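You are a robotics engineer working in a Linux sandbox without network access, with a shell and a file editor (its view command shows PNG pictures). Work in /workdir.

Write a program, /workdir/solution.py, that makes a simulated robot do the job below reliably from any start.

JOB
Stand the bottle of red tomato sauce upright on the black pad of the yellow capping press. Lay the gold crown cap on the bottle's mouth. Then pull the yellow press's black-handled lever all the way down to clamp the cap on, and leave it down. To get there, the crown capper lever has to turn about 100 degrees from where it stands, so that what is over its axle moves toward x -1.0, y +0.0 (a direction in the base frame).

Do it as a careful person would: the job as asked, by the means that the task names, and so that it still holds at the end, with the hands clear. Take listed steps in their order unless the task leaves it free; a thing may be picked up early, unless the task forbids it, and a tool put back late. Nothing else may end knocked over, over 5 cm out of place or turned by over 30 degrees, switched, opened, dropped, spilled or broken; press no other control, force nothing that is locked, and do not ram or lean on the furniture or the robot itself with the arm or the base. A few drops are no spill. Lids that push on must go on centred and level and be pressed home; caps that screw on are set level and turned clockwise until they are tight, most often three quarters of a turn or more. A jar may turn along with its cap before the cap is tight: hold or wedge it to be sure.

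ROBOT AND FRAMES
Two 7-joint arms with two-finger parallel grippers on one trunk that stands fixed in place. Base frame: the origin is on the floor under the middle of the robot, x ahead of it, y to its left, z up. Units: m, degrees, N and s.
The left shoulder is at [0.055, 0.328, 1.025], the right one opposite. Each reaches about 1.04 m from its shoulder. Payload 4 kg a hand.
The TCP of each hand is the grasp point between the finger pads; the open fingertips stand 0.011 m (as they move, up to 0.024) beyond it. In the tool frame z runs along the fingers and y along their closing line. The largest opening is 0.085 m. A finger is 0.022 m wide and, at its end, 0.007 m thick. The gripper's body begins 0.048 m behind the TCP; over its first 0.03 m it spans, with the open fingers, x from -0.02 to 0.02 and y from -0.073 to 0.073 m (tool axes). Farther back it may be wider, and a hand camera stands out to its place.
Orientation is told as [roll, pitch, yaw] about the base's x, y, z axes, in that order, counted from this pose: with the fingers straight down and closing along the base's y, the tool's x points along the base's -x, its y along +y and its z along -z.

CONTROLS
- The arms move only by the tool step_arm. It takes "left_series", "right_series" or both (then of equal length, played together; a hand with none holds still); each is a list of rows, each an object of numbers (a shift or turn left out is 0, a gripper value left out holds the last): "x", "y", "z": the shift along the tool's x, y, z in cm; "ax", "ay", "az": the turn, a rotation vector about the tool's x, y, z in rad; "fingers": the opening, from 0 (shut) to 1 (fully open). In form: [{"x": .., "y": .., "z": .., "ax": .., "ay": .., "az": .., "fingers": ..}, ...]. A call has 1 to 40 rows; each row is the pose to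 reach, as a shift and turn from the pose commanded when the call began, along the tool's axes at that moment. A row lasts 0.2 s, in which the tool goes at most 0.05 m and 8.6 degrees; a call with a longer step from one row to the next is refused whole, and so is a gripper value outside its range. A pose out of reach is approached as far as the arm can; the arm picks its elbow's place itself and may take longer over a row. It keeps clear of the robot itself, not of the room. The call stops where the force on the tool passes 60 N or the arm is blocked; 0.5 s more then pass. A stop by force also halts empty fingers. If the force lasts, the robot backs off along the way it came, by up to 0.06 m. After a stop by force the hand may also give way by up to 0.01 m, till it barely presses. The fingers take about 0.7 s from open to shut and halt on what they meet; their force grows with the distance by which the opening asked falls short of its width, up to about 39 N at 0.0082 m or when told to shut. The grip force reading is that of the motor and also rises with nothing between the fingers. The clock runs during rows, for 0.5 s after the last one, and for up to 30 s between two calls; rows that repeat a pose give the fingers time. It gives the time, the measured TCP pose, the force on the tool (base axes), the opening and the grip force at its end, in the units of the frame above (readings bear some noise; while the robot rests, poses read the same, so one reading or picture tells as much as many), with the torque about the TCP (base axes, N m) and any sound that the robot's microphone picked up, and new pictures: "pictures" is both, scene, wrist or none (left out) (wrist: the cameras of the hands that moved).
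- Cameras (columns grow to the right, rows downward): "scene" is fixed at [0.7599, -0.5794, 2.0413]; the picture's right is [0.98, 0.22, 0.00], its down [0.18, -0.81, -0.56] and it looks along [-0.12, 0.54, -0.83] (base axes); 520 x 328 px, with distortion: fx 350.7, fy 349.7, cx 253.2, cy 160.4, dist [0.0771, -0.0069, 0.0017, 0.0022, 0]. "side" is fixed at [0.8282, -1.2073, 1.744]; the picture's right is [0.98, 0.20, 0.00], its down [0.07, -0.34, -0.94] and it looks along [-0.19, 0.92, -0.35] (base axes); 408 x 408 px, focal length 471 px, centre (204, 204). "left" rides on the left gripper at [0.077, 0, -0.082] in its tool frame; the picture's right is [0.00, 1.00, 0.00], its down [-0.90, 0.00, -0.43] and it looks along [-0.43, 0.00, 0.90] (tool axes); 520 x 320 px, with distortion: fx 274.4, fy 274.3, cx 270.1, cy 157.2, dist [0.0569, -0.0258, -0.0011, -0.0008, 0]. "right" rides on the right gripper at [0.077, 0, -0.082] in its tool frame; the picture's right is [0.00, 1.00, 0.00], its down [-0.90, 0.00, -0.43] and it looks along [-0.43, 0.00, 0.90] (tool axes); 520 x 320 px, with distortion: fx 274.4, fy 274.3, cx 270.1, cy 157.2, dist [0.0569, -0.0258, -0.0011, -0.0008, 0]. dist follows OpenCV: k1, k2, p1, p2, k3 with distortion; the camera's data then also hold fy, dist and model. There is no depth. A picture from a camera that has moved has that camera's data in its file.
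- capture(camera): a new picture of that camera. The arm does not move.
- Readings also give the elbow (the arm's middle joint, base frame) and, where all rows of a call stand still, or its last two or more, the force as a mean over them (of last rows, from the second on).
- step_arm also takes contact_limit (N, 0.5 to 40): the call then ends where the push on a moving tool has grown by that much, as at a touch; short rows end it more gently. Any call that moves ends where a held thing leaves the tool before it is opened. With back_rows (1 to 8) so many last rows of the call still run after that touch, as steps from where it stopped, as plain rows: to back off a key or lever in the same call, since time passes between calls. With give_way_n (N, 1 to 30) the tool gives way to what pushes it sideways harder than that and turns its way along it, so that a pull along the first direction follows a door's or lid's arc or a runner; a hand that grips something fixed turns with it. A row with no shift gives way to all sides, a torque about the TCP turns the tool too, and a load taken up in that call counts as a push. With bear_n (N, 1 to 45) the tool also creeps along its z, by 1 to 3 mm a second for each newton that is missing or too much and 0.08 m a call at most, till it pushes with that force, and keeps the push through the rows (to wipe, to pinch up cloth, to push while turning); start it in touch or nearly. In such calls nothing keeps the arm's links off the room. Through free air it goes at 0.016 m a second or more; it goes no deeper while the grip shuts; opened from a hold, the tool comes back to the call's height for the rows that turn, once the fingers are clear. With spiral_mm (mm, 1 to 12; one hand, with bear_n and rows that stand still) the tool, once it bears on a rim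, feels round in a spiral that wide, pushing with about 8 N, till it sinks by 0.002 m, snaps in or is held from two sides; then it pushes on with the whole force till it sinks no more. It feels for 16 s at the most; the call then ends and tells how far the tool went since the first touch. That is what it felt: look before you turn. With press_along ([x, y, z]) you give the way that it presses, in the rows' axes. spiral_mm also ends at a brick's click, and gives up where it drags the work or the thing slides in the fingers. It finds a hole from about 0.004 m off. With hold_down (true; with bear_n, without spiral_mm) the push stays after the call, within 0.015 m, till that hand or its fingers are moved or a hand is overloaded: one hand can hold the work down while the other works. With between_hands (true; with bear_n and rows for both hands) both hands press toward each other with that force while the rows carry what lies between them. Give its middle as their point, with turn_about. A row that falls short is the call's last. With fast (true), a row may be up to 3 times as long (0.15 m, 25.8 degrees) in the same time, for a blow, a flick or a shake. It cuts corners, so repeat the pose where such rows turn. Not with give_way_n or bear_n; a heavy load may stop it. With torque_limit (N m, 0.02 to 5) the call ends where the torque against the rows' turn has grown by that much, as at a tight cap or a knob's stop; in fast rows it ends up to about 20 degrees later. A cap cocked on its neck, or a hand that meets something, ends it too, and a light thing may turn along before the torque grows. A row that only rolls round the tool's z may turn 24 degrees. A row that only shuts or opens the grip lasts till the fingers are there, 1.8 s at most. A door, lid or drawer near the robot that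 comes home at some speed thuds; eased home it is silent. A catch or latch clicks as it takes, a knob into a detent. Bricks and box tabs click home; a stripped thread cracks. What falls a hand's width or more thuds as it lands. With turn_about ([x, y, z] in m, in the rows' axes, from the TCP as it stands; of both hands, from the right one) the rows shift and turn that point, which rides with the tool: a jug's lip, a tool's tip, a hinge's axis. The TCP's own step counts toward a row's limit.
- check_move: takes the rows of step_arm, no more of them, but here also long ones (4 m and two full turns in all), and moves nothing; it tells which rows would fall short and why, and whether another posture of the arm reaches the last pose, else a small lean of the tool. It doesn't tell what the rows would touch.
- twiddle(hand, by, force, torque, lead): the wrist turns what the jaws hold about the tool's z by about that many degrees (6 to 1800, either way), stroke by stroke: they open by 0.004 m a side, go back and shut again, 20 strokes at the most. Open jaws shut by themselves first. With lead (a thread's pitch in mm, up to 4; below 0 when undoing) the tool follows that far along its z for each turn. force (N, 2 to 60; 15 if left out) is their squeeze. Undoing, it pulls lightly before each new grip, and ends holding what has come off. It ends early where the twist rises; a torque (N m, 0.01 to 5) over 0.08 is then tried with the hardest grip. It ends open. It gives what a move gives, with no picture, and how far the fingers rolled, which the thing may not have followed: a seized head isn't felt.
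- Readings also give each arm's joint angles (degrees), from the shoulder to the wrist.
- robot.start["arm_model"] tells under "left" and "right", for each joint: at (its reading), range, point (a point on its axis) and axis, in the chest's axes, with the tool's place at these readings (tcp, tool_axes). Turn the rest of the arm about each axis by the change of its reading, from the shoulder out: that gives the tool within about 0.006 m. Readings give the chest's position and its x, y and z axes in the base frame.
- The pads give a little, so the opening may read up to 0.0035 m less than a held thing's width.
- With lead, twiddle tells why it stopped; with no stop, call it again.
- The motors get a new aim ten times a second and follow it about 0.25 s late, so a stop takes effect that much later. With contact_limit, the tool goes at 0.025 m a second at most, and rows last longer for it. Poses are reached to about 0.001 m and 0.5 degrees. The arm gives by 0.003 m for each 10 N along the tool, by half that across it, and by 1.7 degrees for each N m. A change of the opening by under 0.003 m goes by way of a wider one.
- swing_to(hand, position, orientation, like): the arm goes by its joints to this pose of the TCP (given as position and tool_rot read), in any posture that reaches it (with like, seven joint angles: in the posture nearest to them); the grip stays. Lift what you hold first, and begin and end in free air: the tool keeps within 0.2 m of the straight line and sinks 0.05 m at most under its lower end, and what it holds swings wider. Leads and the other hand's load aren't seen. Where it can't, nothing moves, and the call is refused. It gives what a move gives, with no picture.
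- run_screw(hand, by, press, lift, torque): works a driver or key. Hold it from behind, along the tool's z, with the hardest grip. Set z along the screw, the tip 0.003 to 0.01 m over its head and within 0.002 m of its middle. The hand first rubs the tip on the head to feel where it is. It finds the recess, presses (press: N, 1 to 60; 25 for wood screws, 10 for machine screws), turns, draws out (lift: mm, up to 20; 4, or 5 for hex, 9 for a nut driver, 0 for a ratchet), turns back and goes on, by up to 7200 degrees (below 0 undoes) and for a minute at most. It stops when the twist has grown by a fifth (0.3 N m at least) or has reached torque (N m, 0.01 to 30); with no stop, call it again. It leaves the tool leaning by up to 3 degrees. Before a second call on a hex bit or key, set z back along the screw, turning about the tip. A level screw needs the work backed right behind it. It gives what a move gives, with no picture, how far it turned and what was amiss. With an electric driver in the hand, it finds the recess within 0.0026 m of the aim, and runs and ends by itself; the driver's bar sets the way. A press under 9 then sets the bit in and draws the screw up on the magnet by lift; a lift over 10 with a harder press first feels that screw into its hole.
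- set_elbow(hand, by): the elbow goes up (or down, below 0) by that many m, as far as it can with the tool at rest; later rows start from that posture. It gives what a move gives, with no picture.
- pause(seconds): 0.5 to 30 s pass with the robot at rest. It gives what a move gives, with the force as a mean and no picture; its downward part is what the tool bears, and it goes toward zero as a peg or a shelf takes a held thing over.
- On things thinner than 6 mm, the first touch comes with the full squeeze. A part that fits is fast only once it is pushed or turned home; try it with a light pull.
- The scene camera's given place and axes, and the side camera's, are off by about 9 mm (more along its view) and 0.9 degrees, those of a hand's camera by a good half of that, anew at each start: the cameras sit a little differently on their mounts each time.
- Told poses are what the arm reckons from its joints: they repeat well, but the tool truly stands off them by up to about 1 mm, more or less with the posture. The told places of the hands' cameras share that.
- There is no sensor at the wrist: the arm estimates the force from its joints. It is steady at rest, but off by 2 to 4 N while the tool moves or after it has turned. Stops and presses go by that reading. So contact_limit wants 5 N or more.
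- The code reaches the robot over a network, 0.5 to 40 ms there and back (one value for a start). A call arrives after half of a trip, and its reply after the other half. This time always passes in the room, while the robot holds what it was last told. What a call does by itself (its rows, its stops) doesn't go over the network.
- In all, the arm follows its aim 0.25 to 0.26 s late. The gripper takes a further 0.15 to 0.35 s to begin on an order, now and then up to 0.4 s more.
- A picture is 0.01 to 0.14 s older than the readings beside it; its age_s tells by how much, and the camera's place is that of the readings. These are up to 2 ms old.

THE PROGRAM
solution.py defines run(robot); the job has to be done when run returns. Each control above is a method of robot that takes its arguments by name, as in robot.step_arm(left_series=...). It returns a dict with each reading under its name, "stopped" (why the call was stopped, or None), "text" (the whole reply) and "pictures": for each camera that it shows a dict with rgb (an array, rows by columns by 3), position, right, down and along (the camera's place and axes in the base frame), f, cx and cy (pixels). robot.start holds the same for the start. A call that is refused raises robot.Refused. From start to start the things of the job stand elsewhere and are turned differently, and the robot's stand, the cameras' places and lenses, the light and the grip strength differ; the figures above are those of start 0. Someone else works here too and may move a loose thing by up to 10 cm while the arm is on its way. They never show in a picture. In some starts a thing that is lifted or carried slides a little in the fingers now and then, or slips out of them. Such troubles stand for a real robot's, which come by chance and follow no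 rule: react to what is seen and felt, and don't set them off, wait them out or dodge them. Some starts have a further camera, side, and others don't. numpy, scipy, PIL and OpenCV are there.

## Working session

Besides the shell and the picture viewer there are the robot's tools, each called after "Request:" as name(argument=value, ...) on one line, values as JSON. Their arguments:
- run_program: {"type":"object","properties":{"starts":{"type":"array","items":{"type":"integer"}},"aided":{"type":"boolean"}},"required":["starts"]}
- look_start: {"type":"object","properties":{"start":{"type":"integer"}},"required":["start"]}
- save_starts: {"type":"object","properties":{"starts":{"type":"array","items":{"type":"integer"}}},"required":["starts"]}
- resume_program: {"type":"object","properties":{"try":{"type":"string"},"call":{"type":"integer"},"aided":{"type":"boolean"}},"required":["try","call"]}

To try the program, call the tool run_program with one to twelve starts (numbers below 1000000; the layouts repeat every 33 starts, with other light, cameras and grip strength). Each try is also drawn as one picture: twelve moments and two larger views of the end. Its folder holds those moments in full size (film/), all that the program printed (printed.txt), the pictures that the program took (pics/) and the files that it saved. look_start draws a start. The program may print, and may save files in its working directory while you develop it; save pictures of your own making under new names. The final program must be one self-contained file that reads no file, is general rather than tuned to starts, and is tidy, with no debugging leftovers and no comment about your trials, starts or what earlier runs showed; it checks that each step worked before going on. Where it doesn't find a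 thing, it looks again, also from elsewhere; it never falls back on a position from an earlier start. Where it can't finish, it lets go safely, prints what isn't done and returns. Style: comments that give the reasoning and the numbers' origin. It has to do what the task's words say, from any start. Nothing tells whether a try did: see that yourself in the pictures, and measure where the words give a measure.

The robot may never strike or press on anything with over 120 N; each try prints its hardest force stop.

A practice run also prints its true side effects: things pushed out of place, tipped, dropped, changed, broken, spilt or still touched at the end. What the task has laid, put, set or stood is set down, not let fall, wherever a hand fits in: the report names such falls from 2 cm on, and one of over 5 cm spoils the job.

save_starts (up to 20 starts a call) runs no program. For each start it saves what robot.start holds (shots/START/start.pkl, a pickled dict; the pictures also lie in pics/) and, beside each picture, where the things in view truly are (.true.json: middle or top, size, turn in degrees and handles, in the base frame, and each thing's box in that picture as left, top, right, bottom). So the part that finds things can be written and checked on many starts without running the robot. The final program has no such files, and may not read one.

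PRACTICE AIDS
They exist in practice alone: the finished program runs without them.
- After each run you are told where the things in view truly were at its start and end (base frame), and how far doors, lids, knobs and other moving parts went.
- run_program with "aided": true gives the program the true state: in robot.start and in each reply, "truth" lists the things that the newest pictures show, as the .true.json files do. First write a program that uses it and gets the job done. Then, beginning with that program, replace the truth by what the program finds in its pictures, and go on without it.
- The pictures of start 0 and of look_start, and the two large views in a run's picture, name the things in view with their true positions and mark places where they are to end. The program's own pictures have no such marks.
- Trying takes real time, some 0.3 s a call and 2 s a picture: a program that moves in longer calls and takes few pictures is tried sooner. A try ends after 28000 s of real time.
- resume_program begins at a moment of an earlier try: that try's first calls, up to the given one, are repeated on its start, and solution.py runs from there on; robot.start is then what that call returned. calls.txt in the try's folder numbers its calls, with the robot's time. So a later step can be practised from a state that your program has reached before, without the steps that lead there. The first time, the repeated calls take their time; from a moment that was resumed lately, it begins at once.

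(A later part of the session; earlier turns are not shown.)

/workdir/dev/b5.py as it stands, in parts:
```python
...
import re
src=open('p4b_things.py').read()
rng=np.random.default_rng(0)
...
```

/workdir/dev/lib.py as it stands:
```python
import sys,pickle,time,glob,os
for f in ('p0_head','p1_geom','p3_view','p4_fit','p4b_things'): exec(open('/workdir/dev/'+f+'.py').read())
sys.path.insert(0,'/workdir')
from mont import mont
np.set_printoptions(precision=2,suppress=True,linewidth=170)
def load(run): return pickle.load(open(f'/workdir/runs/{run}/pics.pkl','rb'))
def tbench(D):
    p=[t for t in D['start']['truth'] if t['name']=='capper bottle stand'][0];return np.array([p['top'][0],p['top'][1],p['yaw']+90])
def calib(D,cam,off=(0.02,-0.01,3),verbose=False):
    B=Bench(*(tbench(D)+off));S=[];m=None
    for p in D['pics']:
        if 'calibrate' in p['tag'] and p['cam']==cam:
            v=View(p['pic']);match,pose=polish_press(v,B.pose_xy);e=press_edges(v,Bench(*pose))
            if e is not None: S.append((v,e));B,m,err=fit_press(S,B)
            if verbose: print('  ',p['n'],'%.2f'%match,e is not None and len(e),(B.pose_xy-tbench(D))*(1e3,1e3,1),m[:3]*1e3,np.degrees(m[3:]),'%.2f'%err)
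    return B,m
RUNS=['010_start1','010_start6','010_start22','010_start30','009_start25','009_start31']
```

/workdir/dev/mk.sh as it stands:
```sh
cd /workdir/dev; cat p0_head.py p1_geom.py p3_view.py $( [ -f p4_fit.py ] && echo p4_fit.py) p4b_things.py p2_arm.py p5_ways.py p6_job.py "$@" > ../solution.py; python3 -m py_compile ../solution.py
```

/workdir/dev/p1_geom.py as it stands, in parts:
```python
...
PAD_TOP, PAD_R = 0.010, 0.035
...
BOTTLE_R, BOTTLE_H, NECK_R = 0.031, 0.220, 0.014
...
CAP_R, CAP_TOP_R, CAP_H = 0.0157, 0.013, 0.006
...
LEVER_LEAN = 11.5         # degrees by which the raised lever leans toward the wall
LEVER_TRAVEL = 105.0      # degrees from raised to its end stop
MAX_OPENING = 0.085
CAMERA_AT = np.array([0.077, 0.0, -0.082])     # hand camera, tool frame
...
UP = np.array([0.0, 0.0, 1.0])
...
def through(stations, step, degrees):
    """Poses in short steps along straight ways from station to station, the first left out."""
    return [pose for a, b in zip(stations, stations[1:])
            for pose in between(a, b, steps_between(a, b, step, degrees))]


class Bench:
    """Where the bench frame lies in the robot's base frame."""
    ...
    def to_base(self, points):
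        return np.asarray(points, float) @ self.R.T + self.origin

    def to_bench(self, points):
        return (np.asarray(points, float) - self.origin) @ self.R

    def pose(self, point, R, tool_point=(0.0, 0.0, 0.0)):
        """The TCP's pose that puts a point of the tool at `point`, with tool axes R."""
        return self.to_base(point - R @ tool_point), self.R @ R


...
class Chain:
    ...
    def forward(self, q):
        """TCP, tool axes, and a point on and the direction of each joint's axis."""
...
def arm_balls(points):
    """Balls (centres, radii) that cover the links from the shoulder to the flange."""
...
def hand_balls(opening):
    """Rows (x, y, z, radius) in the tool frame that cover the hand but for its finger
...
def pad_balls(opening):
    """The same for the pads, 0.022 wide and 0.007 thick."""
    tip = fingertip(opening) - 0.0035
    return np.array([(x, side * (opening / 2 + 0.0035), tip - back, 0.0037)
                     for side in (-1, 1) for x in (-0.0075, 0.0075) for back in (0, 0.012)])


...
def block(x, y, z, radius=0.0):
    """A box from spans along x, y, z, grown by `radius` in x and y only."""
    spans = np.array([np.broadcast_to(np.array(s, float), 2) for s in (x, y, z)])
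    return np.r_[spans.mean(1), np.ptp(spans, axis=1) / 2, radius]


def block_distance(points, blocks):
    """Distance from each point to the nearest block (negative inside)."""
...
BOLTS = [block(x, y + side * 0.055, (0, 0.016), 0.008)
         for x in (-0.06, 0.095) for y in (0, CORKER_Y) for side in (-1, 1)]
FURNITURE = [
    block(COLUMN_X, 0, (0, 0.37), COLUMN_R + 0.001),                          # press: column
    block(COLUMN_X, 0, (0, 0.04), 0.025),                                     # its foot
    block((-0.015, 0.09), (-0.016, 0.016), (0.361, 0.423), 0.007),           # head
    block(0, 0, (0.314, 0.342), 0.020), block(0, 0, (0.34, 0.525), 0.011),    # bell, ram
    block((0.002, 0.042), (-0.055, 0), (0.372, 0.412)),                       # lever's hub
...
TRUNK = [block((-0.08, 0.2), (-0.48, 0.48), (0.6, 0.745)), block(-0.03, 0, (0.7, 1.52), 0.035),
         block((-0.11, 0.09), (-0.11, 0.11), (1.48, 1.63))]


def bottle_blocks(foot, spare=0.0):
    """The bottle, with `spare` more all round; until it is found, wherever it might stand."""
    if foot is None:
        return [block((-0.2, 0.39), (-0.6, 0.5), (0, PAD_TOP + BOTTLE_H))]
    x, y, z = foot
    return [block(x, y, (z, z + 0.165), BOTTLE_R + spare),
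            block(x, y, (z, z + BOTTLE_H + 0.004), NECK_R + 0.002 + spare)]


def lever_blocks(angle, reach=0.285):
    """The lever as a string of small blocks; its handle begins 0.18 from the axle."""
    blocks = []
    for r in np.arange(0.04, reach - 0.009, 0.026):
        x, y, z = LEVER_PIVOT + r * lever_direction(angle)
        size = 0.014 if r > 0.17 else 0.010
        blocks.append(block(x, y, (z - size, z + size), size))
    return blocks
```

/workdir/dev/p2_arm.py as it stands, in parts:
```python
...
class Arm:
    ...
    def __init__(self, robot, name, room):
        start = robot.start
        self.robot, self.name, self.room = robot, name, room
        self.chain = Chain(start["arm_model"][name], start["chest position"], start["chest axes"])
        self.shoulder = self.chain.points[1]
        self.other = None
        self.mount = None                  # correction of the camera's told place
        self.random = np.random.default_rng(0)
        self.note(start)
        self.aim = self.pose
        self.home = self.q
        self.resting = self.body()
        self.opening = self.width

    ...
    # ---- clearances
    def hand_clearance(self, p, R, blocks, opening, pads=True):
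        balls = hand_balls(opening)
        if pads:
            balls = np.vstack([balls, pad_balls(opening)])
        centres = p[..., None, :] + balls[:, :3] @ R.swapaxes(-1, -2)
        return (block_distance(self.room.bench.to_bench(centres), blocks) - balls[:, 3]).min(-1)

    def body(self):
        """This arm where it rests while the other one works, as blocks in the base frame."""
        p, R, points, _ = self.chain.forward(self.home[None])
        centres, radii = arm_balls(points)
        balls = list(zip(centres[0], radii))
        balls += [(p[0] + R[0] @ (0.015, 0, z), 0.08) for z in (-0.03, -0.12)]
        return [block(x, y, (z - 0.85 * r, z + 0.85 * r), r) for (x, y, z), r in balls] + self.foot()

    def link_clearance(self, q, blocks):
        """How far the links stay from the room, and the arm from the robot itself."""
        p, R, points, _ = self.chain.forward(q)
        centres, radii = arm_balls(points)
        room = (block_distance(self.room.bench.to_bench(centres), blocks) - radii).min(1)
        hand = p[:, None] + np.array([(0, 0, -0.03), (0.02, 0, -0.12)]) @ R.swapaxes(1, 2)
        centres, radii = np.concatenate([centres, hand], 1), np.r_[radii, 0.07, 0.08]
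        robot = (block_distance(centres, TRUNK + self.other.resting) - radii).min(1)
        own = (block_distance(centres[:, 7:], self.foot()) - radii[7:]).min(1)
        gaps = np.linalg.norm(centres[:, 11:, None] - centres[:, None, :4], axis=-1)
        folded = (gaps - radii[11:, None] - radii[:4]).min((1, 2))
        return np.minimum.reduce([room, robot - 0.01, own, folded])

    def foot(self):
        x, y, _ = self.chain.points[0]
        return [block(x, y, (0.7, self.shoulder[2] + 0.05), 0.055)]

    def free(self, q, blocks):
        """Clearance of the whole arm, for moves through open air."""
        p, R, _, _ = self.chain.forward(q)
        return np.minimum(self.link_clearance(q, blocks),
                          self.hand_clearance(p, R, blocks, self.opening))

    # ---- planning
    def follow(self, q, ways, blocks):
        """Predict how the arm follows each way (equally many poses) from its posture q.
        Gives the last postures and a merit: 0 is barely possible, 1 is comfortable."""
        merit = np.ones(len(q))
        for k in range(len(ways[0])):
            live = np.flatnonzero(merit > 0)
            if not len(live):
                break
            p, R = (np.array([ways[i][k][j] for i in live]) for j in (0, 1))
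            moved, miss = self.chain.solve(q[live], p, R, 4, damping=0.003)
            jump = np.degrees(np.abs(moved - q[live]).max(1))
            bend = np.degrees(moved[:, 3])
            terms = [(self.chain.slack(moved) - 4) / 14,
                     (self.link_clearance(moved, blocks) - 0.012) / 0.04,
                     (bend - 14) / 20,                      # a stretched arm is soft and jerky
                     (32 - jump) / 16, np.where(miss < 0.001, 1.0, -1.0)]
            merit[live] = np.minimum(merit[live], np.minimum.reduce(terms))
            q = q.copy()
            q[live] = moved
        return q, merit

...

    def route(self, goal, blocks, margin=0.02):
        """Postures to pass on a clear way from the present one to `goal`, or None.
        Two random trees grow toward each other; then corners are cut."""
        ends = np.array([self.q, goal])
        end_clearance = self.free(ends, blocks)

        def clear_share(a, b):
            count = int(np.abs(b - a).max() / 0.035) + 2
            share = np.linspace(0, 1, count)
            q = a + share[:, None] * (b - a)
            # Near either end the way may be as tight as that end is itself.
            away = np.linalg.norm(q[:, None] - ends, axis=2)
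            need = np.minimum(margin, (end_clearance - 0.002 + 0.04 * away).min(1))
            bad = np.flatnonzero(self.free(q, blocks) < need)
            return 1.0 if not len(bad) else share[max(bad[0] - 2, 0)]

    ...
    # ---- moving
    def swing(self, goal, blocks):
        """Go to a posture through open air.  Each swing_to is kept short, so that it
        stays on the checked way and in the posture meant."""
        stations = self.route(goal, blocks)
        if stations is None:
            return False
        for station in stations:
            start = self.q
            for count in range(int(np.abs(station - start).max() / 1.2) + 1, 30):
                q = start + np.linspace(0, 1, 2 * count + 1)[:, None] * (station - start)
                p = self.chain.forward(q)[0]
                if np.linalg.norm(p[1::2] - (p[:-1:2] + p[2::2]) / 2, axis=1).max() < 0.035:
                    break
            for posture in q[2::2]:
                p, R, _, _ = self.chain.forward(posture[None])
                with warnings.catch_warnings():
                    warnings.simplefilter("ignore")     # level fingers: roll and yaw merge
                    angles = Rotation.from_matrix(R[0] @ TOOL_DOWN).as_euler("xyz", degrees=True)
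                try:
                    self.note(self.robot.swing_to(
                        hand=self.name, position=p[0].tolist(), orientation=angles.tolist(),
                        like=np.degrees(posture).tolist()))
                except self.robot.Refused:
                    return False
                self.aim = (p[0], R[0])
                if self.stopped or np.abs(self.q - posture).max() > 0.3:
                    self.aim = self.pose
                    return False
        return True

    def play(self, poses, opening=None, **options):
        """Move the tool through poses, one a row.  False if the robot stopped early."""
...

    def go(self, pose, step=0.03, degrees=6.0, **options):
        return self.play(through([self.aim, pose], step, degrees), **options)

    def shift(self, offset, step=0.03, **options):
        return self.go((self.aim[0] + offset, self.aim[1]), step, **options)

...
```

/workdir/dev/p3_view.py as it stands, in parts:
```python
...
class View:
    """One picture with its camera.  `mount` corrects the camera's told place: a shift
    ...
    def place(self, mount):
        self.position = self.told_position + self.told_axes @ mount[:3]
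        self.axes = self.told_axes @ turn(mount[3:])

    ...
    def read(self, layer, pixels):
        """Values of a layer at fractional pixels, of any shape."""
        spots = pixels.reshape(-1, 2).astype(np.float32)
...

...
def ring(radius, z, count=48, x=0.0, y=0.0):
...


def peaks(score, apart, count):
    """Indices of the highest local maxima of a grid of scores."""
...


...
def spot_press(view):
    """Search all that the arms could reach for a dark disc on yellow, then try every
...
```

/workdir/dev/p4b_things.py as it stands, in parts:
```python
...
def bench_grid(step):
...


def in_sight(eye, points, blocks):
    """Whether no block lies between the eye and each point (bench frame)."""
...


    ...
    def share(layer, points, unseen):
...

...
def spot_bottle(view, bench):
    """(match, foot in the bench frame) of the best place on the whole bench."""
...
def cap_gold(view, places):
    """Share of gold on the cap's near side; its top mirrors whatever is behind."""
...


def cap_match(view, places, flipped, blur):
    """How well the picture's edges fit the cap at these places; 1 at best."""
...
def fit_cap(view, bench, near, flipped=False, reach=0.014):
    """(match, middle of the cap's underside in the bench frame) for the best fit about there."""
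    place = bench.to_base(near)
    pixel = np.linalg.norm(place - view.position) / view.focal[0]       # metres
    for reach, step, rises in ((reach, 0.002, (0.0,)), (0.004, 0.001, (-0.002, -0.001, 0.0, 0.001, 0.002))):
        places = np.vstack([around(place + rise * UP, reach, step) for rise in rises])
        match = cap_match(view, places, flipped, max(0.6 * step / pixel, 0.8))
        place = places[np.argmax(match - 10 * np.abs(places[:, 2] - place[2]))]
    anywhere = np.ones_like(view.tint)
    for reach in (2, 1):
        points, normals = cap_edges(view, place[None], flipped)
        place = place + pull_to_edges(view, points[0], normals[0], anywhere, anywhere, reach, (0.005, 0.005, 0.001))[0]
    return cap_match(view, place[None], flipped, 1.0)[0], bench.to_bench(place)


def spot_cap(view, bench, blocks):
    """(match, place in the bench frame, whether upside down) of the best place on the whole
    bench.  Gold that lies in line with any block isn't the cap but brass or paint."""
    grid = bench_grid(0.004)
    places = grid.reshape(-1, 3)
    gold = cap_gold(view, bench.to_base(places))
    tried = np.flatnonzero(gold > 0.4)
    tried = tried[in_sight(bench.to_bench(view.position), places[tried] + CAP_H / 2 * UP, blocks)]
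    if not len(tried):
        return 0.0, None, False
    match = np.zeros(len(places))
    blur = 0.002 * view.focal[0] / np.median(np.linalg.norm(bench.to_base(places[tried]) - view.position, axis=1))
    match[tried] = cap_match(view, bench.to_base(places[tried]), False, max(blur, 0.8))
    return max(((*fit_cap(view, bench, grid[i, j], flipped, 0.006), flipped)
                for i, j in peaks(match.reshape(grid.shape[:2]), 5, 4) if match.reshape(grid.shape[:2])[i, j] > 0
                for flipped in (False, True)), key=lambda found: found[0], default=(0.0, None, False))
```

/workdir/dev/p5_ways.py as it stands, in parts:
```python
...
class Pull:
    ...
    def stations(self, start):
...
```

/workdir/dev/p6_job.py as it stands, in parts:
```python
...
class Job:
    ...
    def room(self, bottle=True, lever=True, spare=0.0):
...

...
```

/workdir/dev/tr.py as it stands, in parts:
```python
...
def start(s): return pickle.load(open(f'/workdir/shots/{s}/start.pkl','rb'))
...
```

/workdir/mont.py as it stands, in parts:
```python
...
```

```bash
cd /workdir/dev; cat > k3.py <<'E'
from lib import *
def cands(view,bench,blocks):
    grid = bench_grid(0.004)
    places = grid.reshape(-1, 3)
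    gold = cap_gold(view, bench.to_base(places))
    tried = np.flatnonzero(gold > 0.4)
    tried = tried[in_sight(bench.to_bench(view.position), places[tried] + CAP_H / 2 * UP, blocks)]
    match = np.zeros(len(places))
    blur = 0.002 * view.focal[0] / np.median(np.linalg.norm(bench.to_base(places[tried]) - view.position, axis=1))
    match[tried] = cap_match(view, bench.to_base(places[tried]), False, max(blur, 0.8))
    m=match.reshape(grid.shape[:2])
    return [(m[i,j],grid[i,j]) for i,j in peaks(m,5,8) if m[i,j]>0.25]
for r in ['010_start1','010_start22','010_start30','011_start0','011_start5','011_start18','011_start20']:
    D=load(r);TB=Bench(*tbench(D));C={}
    cap=[t for t in D['start']['truth'] if t['name']=='crown cap'];print(r,cap and TB.to_bench(cap[0]['centre']))
    for p in D['pics']:
        if p['cam'] in('left','right') and 'calib' in p['tag'] and p['n']<25:
            if p['cam'] not in C: C[p['cam']]=calib(D,p['cam'])
            B,m=C[p['cam']];v=View(p['pic'],m)
            print('  ',p['n'],' '.join('%.2f(%d,%d)'%(s,*(q[:2]*1000)) for s,q in cands(v,B,FURNITURE)))
E
python3 k3.py
```

```text
010_start1 [-0.16  0.27  0.  ]
   3 0.71(94,-55) 0.66(-61,56) 0.60(-165,276) 0.42(-21,-51) 0.42(90,56) 0.42(70,-27) 0.36(-1,-23) 0.35(-25,0)
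   7 0.76(94,-55) 0.69(-161,276) 0.67(-61,56) 0.65(94,56) 0.37(50,16) 0.35(-57,-55) 0.29(66,-27) 0.28(14,-51)
   12 0.74(-161,276) 0.69(-61,56) 0.66(94,56) 0.59(-57,-55) 0.56(66,-55) 0.40(22,-47) 0.37(74,-35) 0.30(58,52)
   20 0.74(-161,272) 0.71(-61,56) 0.68(94,-55) 0.54(-57,-55) 0.46(94,56) 0.34(74,-39) 0.30(-17,-15) 0.29(26,56)
010_start22 [0.2  0.23 0.  ]
   3 0.74(94,56) 0.65(94,-55) 0.64(-65,-51) 0.56(-61,56) 0.43(106,-67) 0.39(-21,-7) 0.34(34,-23) 0.33(10,-47)
   7 0.71(94,56) 0.62(-61,-55) 0.62(198,232) 0.62(-61,52) 0.61(94,-51) 0.35(258,-163) 0.33(-17,16) 0.32(-1,52)
   11 0.73(-61,56) 0.68(98,-55) 0.59(94,56) 0.57(-57,-55) 0.42(74,-43) 0.39(198,228) 0.35(54,52) 0.35(-13,472)
   15 0.76(94,56) 0.70(-61,-55) 0.69(94,-55) 0.54(-61,52) 0.51(206,232) 0.34(10,-47) 0.31(-13,16) 0.30(-57,16)
010_start30 [0.02 0.12 0.  ]
   5 0.72(94,-55) 0.68(-61,56) 0.61(-65,-51) 0.55(94,52) 0.40(14,-51) 0.32(50,-27) 0.32(282,304) 0.32(294,300)
   8 0.72(94,-55) 0.61(-61,56) 0.59(98,52) 0.57(26,120) 0.40(282,300) 0.38(-61,-51) 0.35(90,-27) 0.33(122,44)
   13 0.72(94,-55) 0.72(-61,56) 0.65(98,56) 0.57(22,120) 0.51(66,56) 0.49(10,52) 0.44(-61,-55) 0.40(282,304)
   20 0.69(-61,52) 0.68(94,-55) 0.55(94,56) 0.54(-57,-59) 0.44(22,112) 0.41(66,-31) 0.33(-13,-55) 0.33(286,300)
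011_start0 [-0.09  0.32  0.  ]
   3 0.89(-61,56) 0.76(94,-55) 0.63(-61,-55) 0.54(94,56) 0.40(-29,48) 0.36(-93,324) 0.35(110,60) 0.32(10,-51)
   7 0.74(94,-55) 0.72(-61,56) 0.65(-57,-59) 0.59(94,56) 0.42(126,-31) 0.41(-17,52) 0.39(-61,-31) 0.34(66,52)
   12 0.74(-61,56) 0.71(94,56) 0.71(-61,-55) 0.66(94,-55) 0.52(-93,324) 0.44(122,-31) 0.36(-17,52) 0.36(-37,-55)
   17 0.77(-61,56) 0.70(94,56) 0.65(-61,-55) 0.64(94,-55) 0.43(-13,52) 0.40(18,-51) 0.40(34,40) 0.37(126,-35)
011_start5 [0.11 0.11 0.  ]
   3 0.67(-65,-47) 0.63(94,56) 0.53(-65,52) 0.50(90,-51) 0.46(114,108) 0.43(74,28) 0.34(106,-67) 0.32(102,-459)
   7 0.76(94,-55) 0.73(-57,56) 0.67(94,56) 0.54(18,52) 0.46(106,112) 0.46(6,-51) 0.44(-57,-55) 0.35(238,248)
   11 0.72(-61,56) 0.63(94,-55) 0.60(94,56) 0.51(-57,-55) 0.48(106,112) 0.42(78,-43) 0.39(-125,568) 0.38(246,252)
   17 0.58(-61,52) 0.56(94,-55) 0.55(94,56) 0.55(-57,-51) 0.50(110,108) 0.37(122,16) 0.35(234,256) 0.31(22,-51)
011_start18 [-0.04  0.17  0.  ]
   4 0.91(94,-55) 0.74(-61,56) 0.69(94,56) 0.55(-65,-55) 0.54(-33,172) 0.47(106,68) 0.35(14,-51) 0.33(-25,48)
   8 0.77(-33,176) 0.77(-61,56) 0.73(94,56) 0.68(94,-55) 0.48(-61,-55) 0.39(46,452) 0.34(22,-47) 0.34(126,-3)
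   11 0.78(94,56) 0.73(94,-55) 0.70(-61,-55) 0.65(-29,172) 0.58(-61,56) 0.43(106,-199) 0.38(58,-459) 0.37(14,-47)
   19 0.83(94,-55) 0.64(-61,56) 0.56(94,56) 0.56(-33,172) 0.55(-57,-59) 0.36(14,-51) 0.34(-21,48) 0.32(-53,8)
011_start20 [-0.03  0.14  0.  ]
   3 0.86(-61,56) 0.69(-61,-55) 0.65(94,-55) 0.65(90,52) 0.47(-25,140) 0.41(2,-51) 0.40(-21,0) 0.36(122,-23)
   6 0.72(94,-55) 0.71(-61,56) 0.60(94,56) 0.59(-25,140) 0.46(86,-31) 0.43(-61,-55) 0.37(122,-43) 0.35(-61,-7)
   13 0.74(94,-55) 0.68(-57,60) 0.63(98,56) 0.51(66,52) 0.47(-61,-55) 0.41(-33,52) 0.39(-17,-11) 0.39(-1,-51)
   17 0.73(-61,-55) 0.73(-61,56) 0.62(-21,144) 0.59(90,-55) 0.42(90,56) 0.36(-33,52) 0.35(126,-27) 0.34(46,16)
```

```bash
cd /workdir/dev; mkdir -p old; cp p*.py old/; python3 - <<'E'
import re
def sub(f,a,b):
    s=open(f).read();assert s.count(a)==1,(f,a,s.count(a));open(f,'w').write(s.replace(a,b))
# ---- geometry
s=open('p1_geom.py').read()
a=s.index('def bottle_blocks');b=s.index('def lever_blocks')
s=s[:a]+'''ANY_BOTTLE = [block((-0.2, 0.39), (-0.6, 0.5), (0, PAD_TOP + BOTTLE_H))]     # till it is found


def grown(blocks, by):
    return [b + by * np.array([0, 0, 0, 0, 0, 1, 1]) for b in blocks]


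def bottle_blocks(foot, spare=0.0):
    """The bottle, with `spare` more all round."""
    x, y, z = foot
    return [block(x, y, (z, z + 0.165), BOTTLE_R + spare),
            block(x, y, (z, z + BOTTLE_H + 0.004), NECK_R + 0.002 + spare)]


'''+s[b:]
s=s.replace(''']


ANY_BOTTLE''',''']
ANY_BOTTLE''').replace('''(1.48, 1.63))]


ANY''','''(1.48, 1.63))]
ANY''')
s=s.replace('LEVER_TRAVEL = 105.0      # degrees from raised to its end stop\n','LEVER_DOWN = 103.3        # degrees from raised to where the bell sits on a clamped cap\nHANDLE_AT, HANDLE_R = 0.245, 0.015             # its thickest part: from the axle, radius\n')
open('p1_geom.py','w').write(s)

# ---- arm
s=open('p2_arm.py').read()
a=s.index('    def link_clearance');b=s.index('    # ---- planning')
s=s[:a]+'''    def foot(self):
        x, y, _ = self.chain.points[0]
        return [block(x, y, (0.7, self.shoulder[2] + 0.05), 0.055)]

    def clearances(self, q, groups, hand=True):
        """A row for each posture: how far the arm stays from each group of blocks and,
        last, from the robot itself."""
        p, R, points, _ = self.chain.forward(q)
        centres, radii = arm_balls(points)
        columns = [(block_distance(self.room.bench.to_bench(centres), blocks) - radii).min(1)
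                   for blocks in groups]
        if hand:
            columns = [np.minimum(column, self.hand_clearance(p, R, blocks, self.opening))
                       for column, blocks in zip(columns, groups)]
        ends = p[:, None] + np.array([(0, 0, -0.03), (0.02, 0, -0.12)]) @ R.swapaxes(1, 2)
        centres, radii = np.concatenate([centres, ends], 1), np.r_[radii, 0.07, 0.08]
        robot = (block_distance(centres, TRUNK + self.other.resting) - radii).min(1)
        own = (block_distance(centres[:, 7:], self.foot()) - radii[7:]).min(1)
        gaps = np.linalg.norm(centres[:, 11:, None] - centres[:, None, :4], axis=-1)
        folded = (gaps - radii[11:, None] - radii[:4]).min((1, 2))
        return np.stack(columns + [np.minimum.reduce([robot - 0.01, own, folded])], 1)

'''+s[b:]
s=s.replace("(self.link_clearance(moved, blocks) - 0.012) / 0.04,","(self.clearances(moved, [blocks], hand=False).min(1) - 0.012) / 0.04,")
s=s.replace('''    def route(self, goal, blocks, margin=0.02):
        """Postures to pass on a clear way from the present one to `goal`, or None.
        Two random trees grow toward each other; then corners are cut."""
        ends = np.array([self.q, goal])
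        end_clearance = self.free(ends, blocks)
''','''    def route(self, goal, blocks, zone, margin=0.02):
        """Postures to pass on a clear way from the present one to `goal`, or None.  `zone`
        is where something only may be: the way can begin or end in it, but leaves it soon.
        Two random trees grow toward each other; then corners are cut."""
        ends = np.array([self.q, goal])
        groups = [blocks, zone]
        end_clearance = self.clearances(ends, groups)
        gain = np.array([0.04, 0.12, 0.04])        # m of clearance for each radian of the way
''')
s=s.replace('''            away = np.linalg.norm(q[:, None] - ends, axis=2)
            need = np.minimum(margin, (end_clearance - 0.002 + 0.04 * away).min(1))
            bad = np.flatnonzero(self.free(q, blocks) < need)
''','''            away = np.linalg.norm(q[:, None] - ends, axis=2, keepdims=True)
            need = np.minimum(margin, (end_clearance - 0.002 + gain * away).min(1))
            bad = np.flatnonzero((self.clearances(q, groups) < need).any(1))
''')
s=s.replace("def swing(self, goal, blocks):","def swing(self, goal, blocks, zone):").replace("self.route(goal, blocks)","self.route(goal, blocks, zone)")
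s=s.replace('''    def go(self, pose, step=0.03, degrees=6.0, **options):
        return self.play(through([self.aim, pose], step, degrees), **options)
''','''    def go(self, *stations, step=0.03, degrees=6.0, **options):
        return self.play(through([self.aim, *stations], step, degrees), **options)
''').replace("self.aim[1]), step, **options)","self.aim[1]), step=step, **options)")
s=s.replace('''        self.mount = None                  # correction of the camera's told place
''','''        self.mount = None                  # correction of the camera's told place
        self.bench = None                  # the bench as this arm's camera and joints find it
''')
s=s.replace('''    def hand_clearance(self, p, R, blocks, opening, pads=True):
        balls = hand_balls(opening)
        if pads:
            balls = np.vstack([balls, pad_balls(opening)])
''','''    def hand_clearance(self, p, R, blocks, opening):
        balls = np.vstack([hand_balls(opening), pad_balls(opening)])
''')
s=s.replace('''    def body(self):''','''    def hand_gap(self, stations, blocks, opening):
        """The hand's least clearance on the straight moves between these stations."""
        poses = list(stations[:1]) + through(stations, 0.02, 8.0)
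        p, R = (np.array([pose[j] for pose in poses]) for j in (0, 1))
        return self.hand_clearance(p, R, blocks, opening).min()

    def body(self):''')
open('p2_arm.py','w').write(s)

# ---- things
s=open('p4b_things.py').read()
a=s.index('def spot_cap')
s=s[:a]+'''def cap_spots(view, bench, blocks):
    """(match, place in the bench frame) for the likeliest places on the whole bench.  Gold in
    line with a block is brass or paint, and the yellow plate's bolts look like small caps."""
    grid = bench_grid(0.004)
    places = grid.reshape(-1, 3)
    tried = np.flatnonzero(cap_gold(view, bench.to_base(places)) > 0.4)
    tried = tried[block_distance(places[tried] + 0.002 * UP, BOLTS + blocks) > CAP_R - 0.005]
    tried = tried[in_sight(bench.to_bench(view.position), places[tried] + CAP_H * UP, blocks)]
    if not len(tried):
        return []
    spots = bench.to_base(places[tried])
    blur = 0.002 * view.focal[0] / np.median(np.linalg.norm(spots - view.position, axis=1))
    match = np.zeros(len(places))
    match[tried] = cap_match(view, spots, False, max(blur, 0.8)) - 0.2 * on_yellow(view, spots)
    match = match.reshape(grid.shape[:2])
    return [(match[i, j], grid[i, j]) for i, j in peaks(match, 7, 3) if match[i, j] > 0.2]


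def on_yellow(view, places):
    return view.share(view.yellow, places[:, None] + ring(0.026, 0.0, 12))
'''
s=s.replace('''    return cap_match(view, place[None], flipped, 1.0)[0], bench.to_bench(place)''','''    match = cap_match(view, place[None], flipped, 1.0)[0]
    return (match if np.linalg.norm(place - rough) < 0.006 else 0.0), bench.to_bench(place)''')
s=s.replace('''    anywhere = np.ones_like(view.tint)
''','''    rough, anywhere = place, np.ones_like(view.tint)
''')
open('p4b_things.py','w').write(s)
E
cat > k4.py <<'E'
from lib import *
import json
# fixed cameras: leads for cap and bottle
for st in range(40):
    S=pickle.load(open(f'/workdir/shots/{st}/start.pkl','rb'));T={}
    for f in glob.glob(f'/workdir/shots/{st}/pics/*.true.json'):
        j=json.load(open(f));j=j if isinstance(j,list) else j['things']
        T.update({t['name']:t for t in j})
    q=T['capper bottle stand'];TB=Bench(q['top'][0],q['top'][1],q['yaw']+90);out=[]
    for c in('scene','side'):
        if c not in S['pictures']: continue
        v=View(S['pictures'][c]);m,pose=spot_press(v);B=Bench(*pose) if m>0.55 else TB
        mb,fb=spot_bottle(v,B);cs=cap_spots(v,B,FURNITURE)
        e=lambda p,n:np.linalg.norm((p-TB.to_bench(T[n]['centre']))[:2])*1e3 if n in T else -1
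        out.append('%s %.2f B %.2f(%d) C %s'%(c[:2],m,mb,e(fb,'sauce bottle'),' '.join('%.2f(%d)'%(s,e(p,'crown cap')) for s,p in cs[:2])))
    print(st,' | '.join(out))
E
python3 k4.py
```

```text
0 sc 0.90 B 0.57(2) C 0.47(9) 0.45(236) | si 0.76 B 0.85(13) C 0.42(304) 0.40(292)
1 sc 0.99 B 0.67(12) C 0.78(1) 0.41(321) | si 0.93 B 0.90(7) C 0.65(1) 0.27(433)
2 sc 0.99 B 0.59(7) C 0.53(5) 0.37(126) | si 0.96 B 0.70(2) C 0.46(9) 0.31(289)
3 sc 0.87 B 0.70(8) C 0.56(8) 0.34(249) | si 0.98 B 0.81(6) C 0.41(185) 0.29(251)
4 sc 0.94 B 0.69(12) C 0.62(5) 0.33(188) | si 0.63 B 0.76(14) C 0.58(92) 0.50(85)
5 sc 0.95 B 0.77(9) C 0.60(158) 0.34(14) | si 0.90 B 0.64(18) C 
6 sc 0.94 B 0.98(14) C 0.39(16) 0.37(277) | si 0.94 B 0.97(2) C 0.53(4) 0.33(113)
7 sc 0.95 B 0.73(27) C 0.42(1) 0.39(126) | si 0.72 B 0.84(15) C 
8 sc 0.80 B 0.63(26) C 0.75(16) 0.46(549) | si 0.93 B 0.57(5) C 0.53(4) 0.37(222)
9 sc 0.99 B 0.84(15) C  | si 0.99 B 0.95(6) C 0.44(4) 0.29(180)
10 sc 0.91 B 0.87(14) C 0.51(7) 0.36(224) | si 0.93 B 0.62(27) C 0.40(64) 0.39(5)
11 sc 0.89 B 0.76(22) C 0.39(12) 0.29(243) | si 0.97 B 0.78(9) C 0.45(7) 0.32(106)
12 sc 0.94 B 0.74(6) C 0.41(147) 0.34(85) | si 0.97 B 0.79(9) C 0.34(1) 0.32(129)
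13 sc 0.99 B 0.93(7) C 0.40(287) 0.34(353) | si 0.94 B 0.96(9) C 0.40(9) 0.32(355)
14 sc 0.99 B 0.39(7) C 0.52(8) 0.43(741) | si 0.98 B 0.82(3) C 0.37(5) 0.24(334)
15 sc 0.87 B 0.56(17) C 0.49(15) 0.41(402) | si 0.84 B 0.82(11) C 
16 sc 0.97 B 0.97(4) C 0.35(7) 0.26(119) | si 0.95 B 0.97(6) C 0.45(5) 0.36(60)
17 sc 0.94 B 0.84(12) C 0.70(8) 0.38(200) | si 0.97 B 0.95(4) C 
18 sc 0.95 B 0.53(11) C  | si 0.89 B 0.95(11) C 0.63(8) 0.46(234)
19 sc 0.87 B 0.96(16) C 0.52(7) 0.36(831) | si 0.93 B 0.92(14) C 0.57(6) 0.21(232)
20 sc 0.94 B 0.68(3) C 0.74(8) 0.34(238) | si 0.83 B 0.52(32) C 0.35(130) 0.32(102)
21 sc 0.99 B 0.85(9) C 0.40(3) 0.30(219) | si 0.66 B 0.82(6) C 
22 sc 0.95 B 0.95(7) C 0.53(3) 0.37(225) | si 0.99 B 0.54(11) C 0.61(4) 0.28(335)
23 sc 0.93 B 0.95(30) C 0.33(14) 0.31(431) | si 0.89 B 0.77(12) C 
24 sc 0.95 B 0.49(2) C 0.30(11) 0.28(364) | si 0.88 B 0.73(25) C 0.39(255) 0.36(7)
25 sc 0.96 B 0.78(8) C 0.44(54) 0.41(153) | si 0.90 B 0.82(8) C 
26 sc 0.97 B 0.89(10) C 0.42(340) 0.42(4) | si 0.95 B 0.88(7) C 0.49(1) 0.29(250)
27 sc 0.99 B 0.91(7) C 0.65(2) 0.40(456) | si 0.89 B 0.97(7) C 0.36(15) 0.34(146)
28 sc 0.98 B 0.96(5) C 0.51(5) 0.31(125) | si 0.99 B 0.94(8) C 
29 sc 0.91 B 0.88(7) C 0.48(2) 0.33(54) | si 0.97 B 0.77(6) C 0.34(21) 0.34(27)
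30 sc 0.95 B 0.89(8) C 0.38(81) 0.35(6) | si 0.96 B 0.98(2) C 0.34(3) 0.27(170)
31 sc 0.95 B 0.94(16) C 0.40(108) 0.39(2) | si 0.92 B 0.68(12) C 0.37(2) 0.30(64)
32 sc 0.64 B 0.53(29) C 0.80(12) 0.54(99) | si 0.92 B 0.89(7) C 0.34(159) 0.33(128)
33 sc 0.94 B 0.74(14) C 0.44(382) 0.37(376) | si 0.97 B 0.82(11) C 0.31(400) 0.29(390)
34 sc 0.97 B 0.94(12) C 0.45(2) 0.38(382) | si 0.93 B 0.94(7) C 0.43(7) 0.40(268)
35 sc 0.93 B 0.73(27) C 0.64(1) 0.33(617) | si 0.92 B 0.78(7) C 0.53(3) 0.36(313)
36 sc 0.78 B 0.64(9) C 0.84(3) 0.46(163) | si 0.92 B 0.83(10) C 0.42(8) 0.35(306)
37 sc 0.85 B 0.84(19) C 0.36(5) 0.33(158) | si 0.74 B 0.82(15) C 0.71(11) 0.50(950)
38 sc 0.82 B 0.86(21) C 0.47(18) 0.40(131) | si 0.89 B 0.82(23) C 0.37(171) 0.35(3)
39 sc 0.97 B 0.87(11) C 0.43(526) 0.35(9) | si 0.91 B 1.00(6) C 0.41(4) 0.37(114)
```

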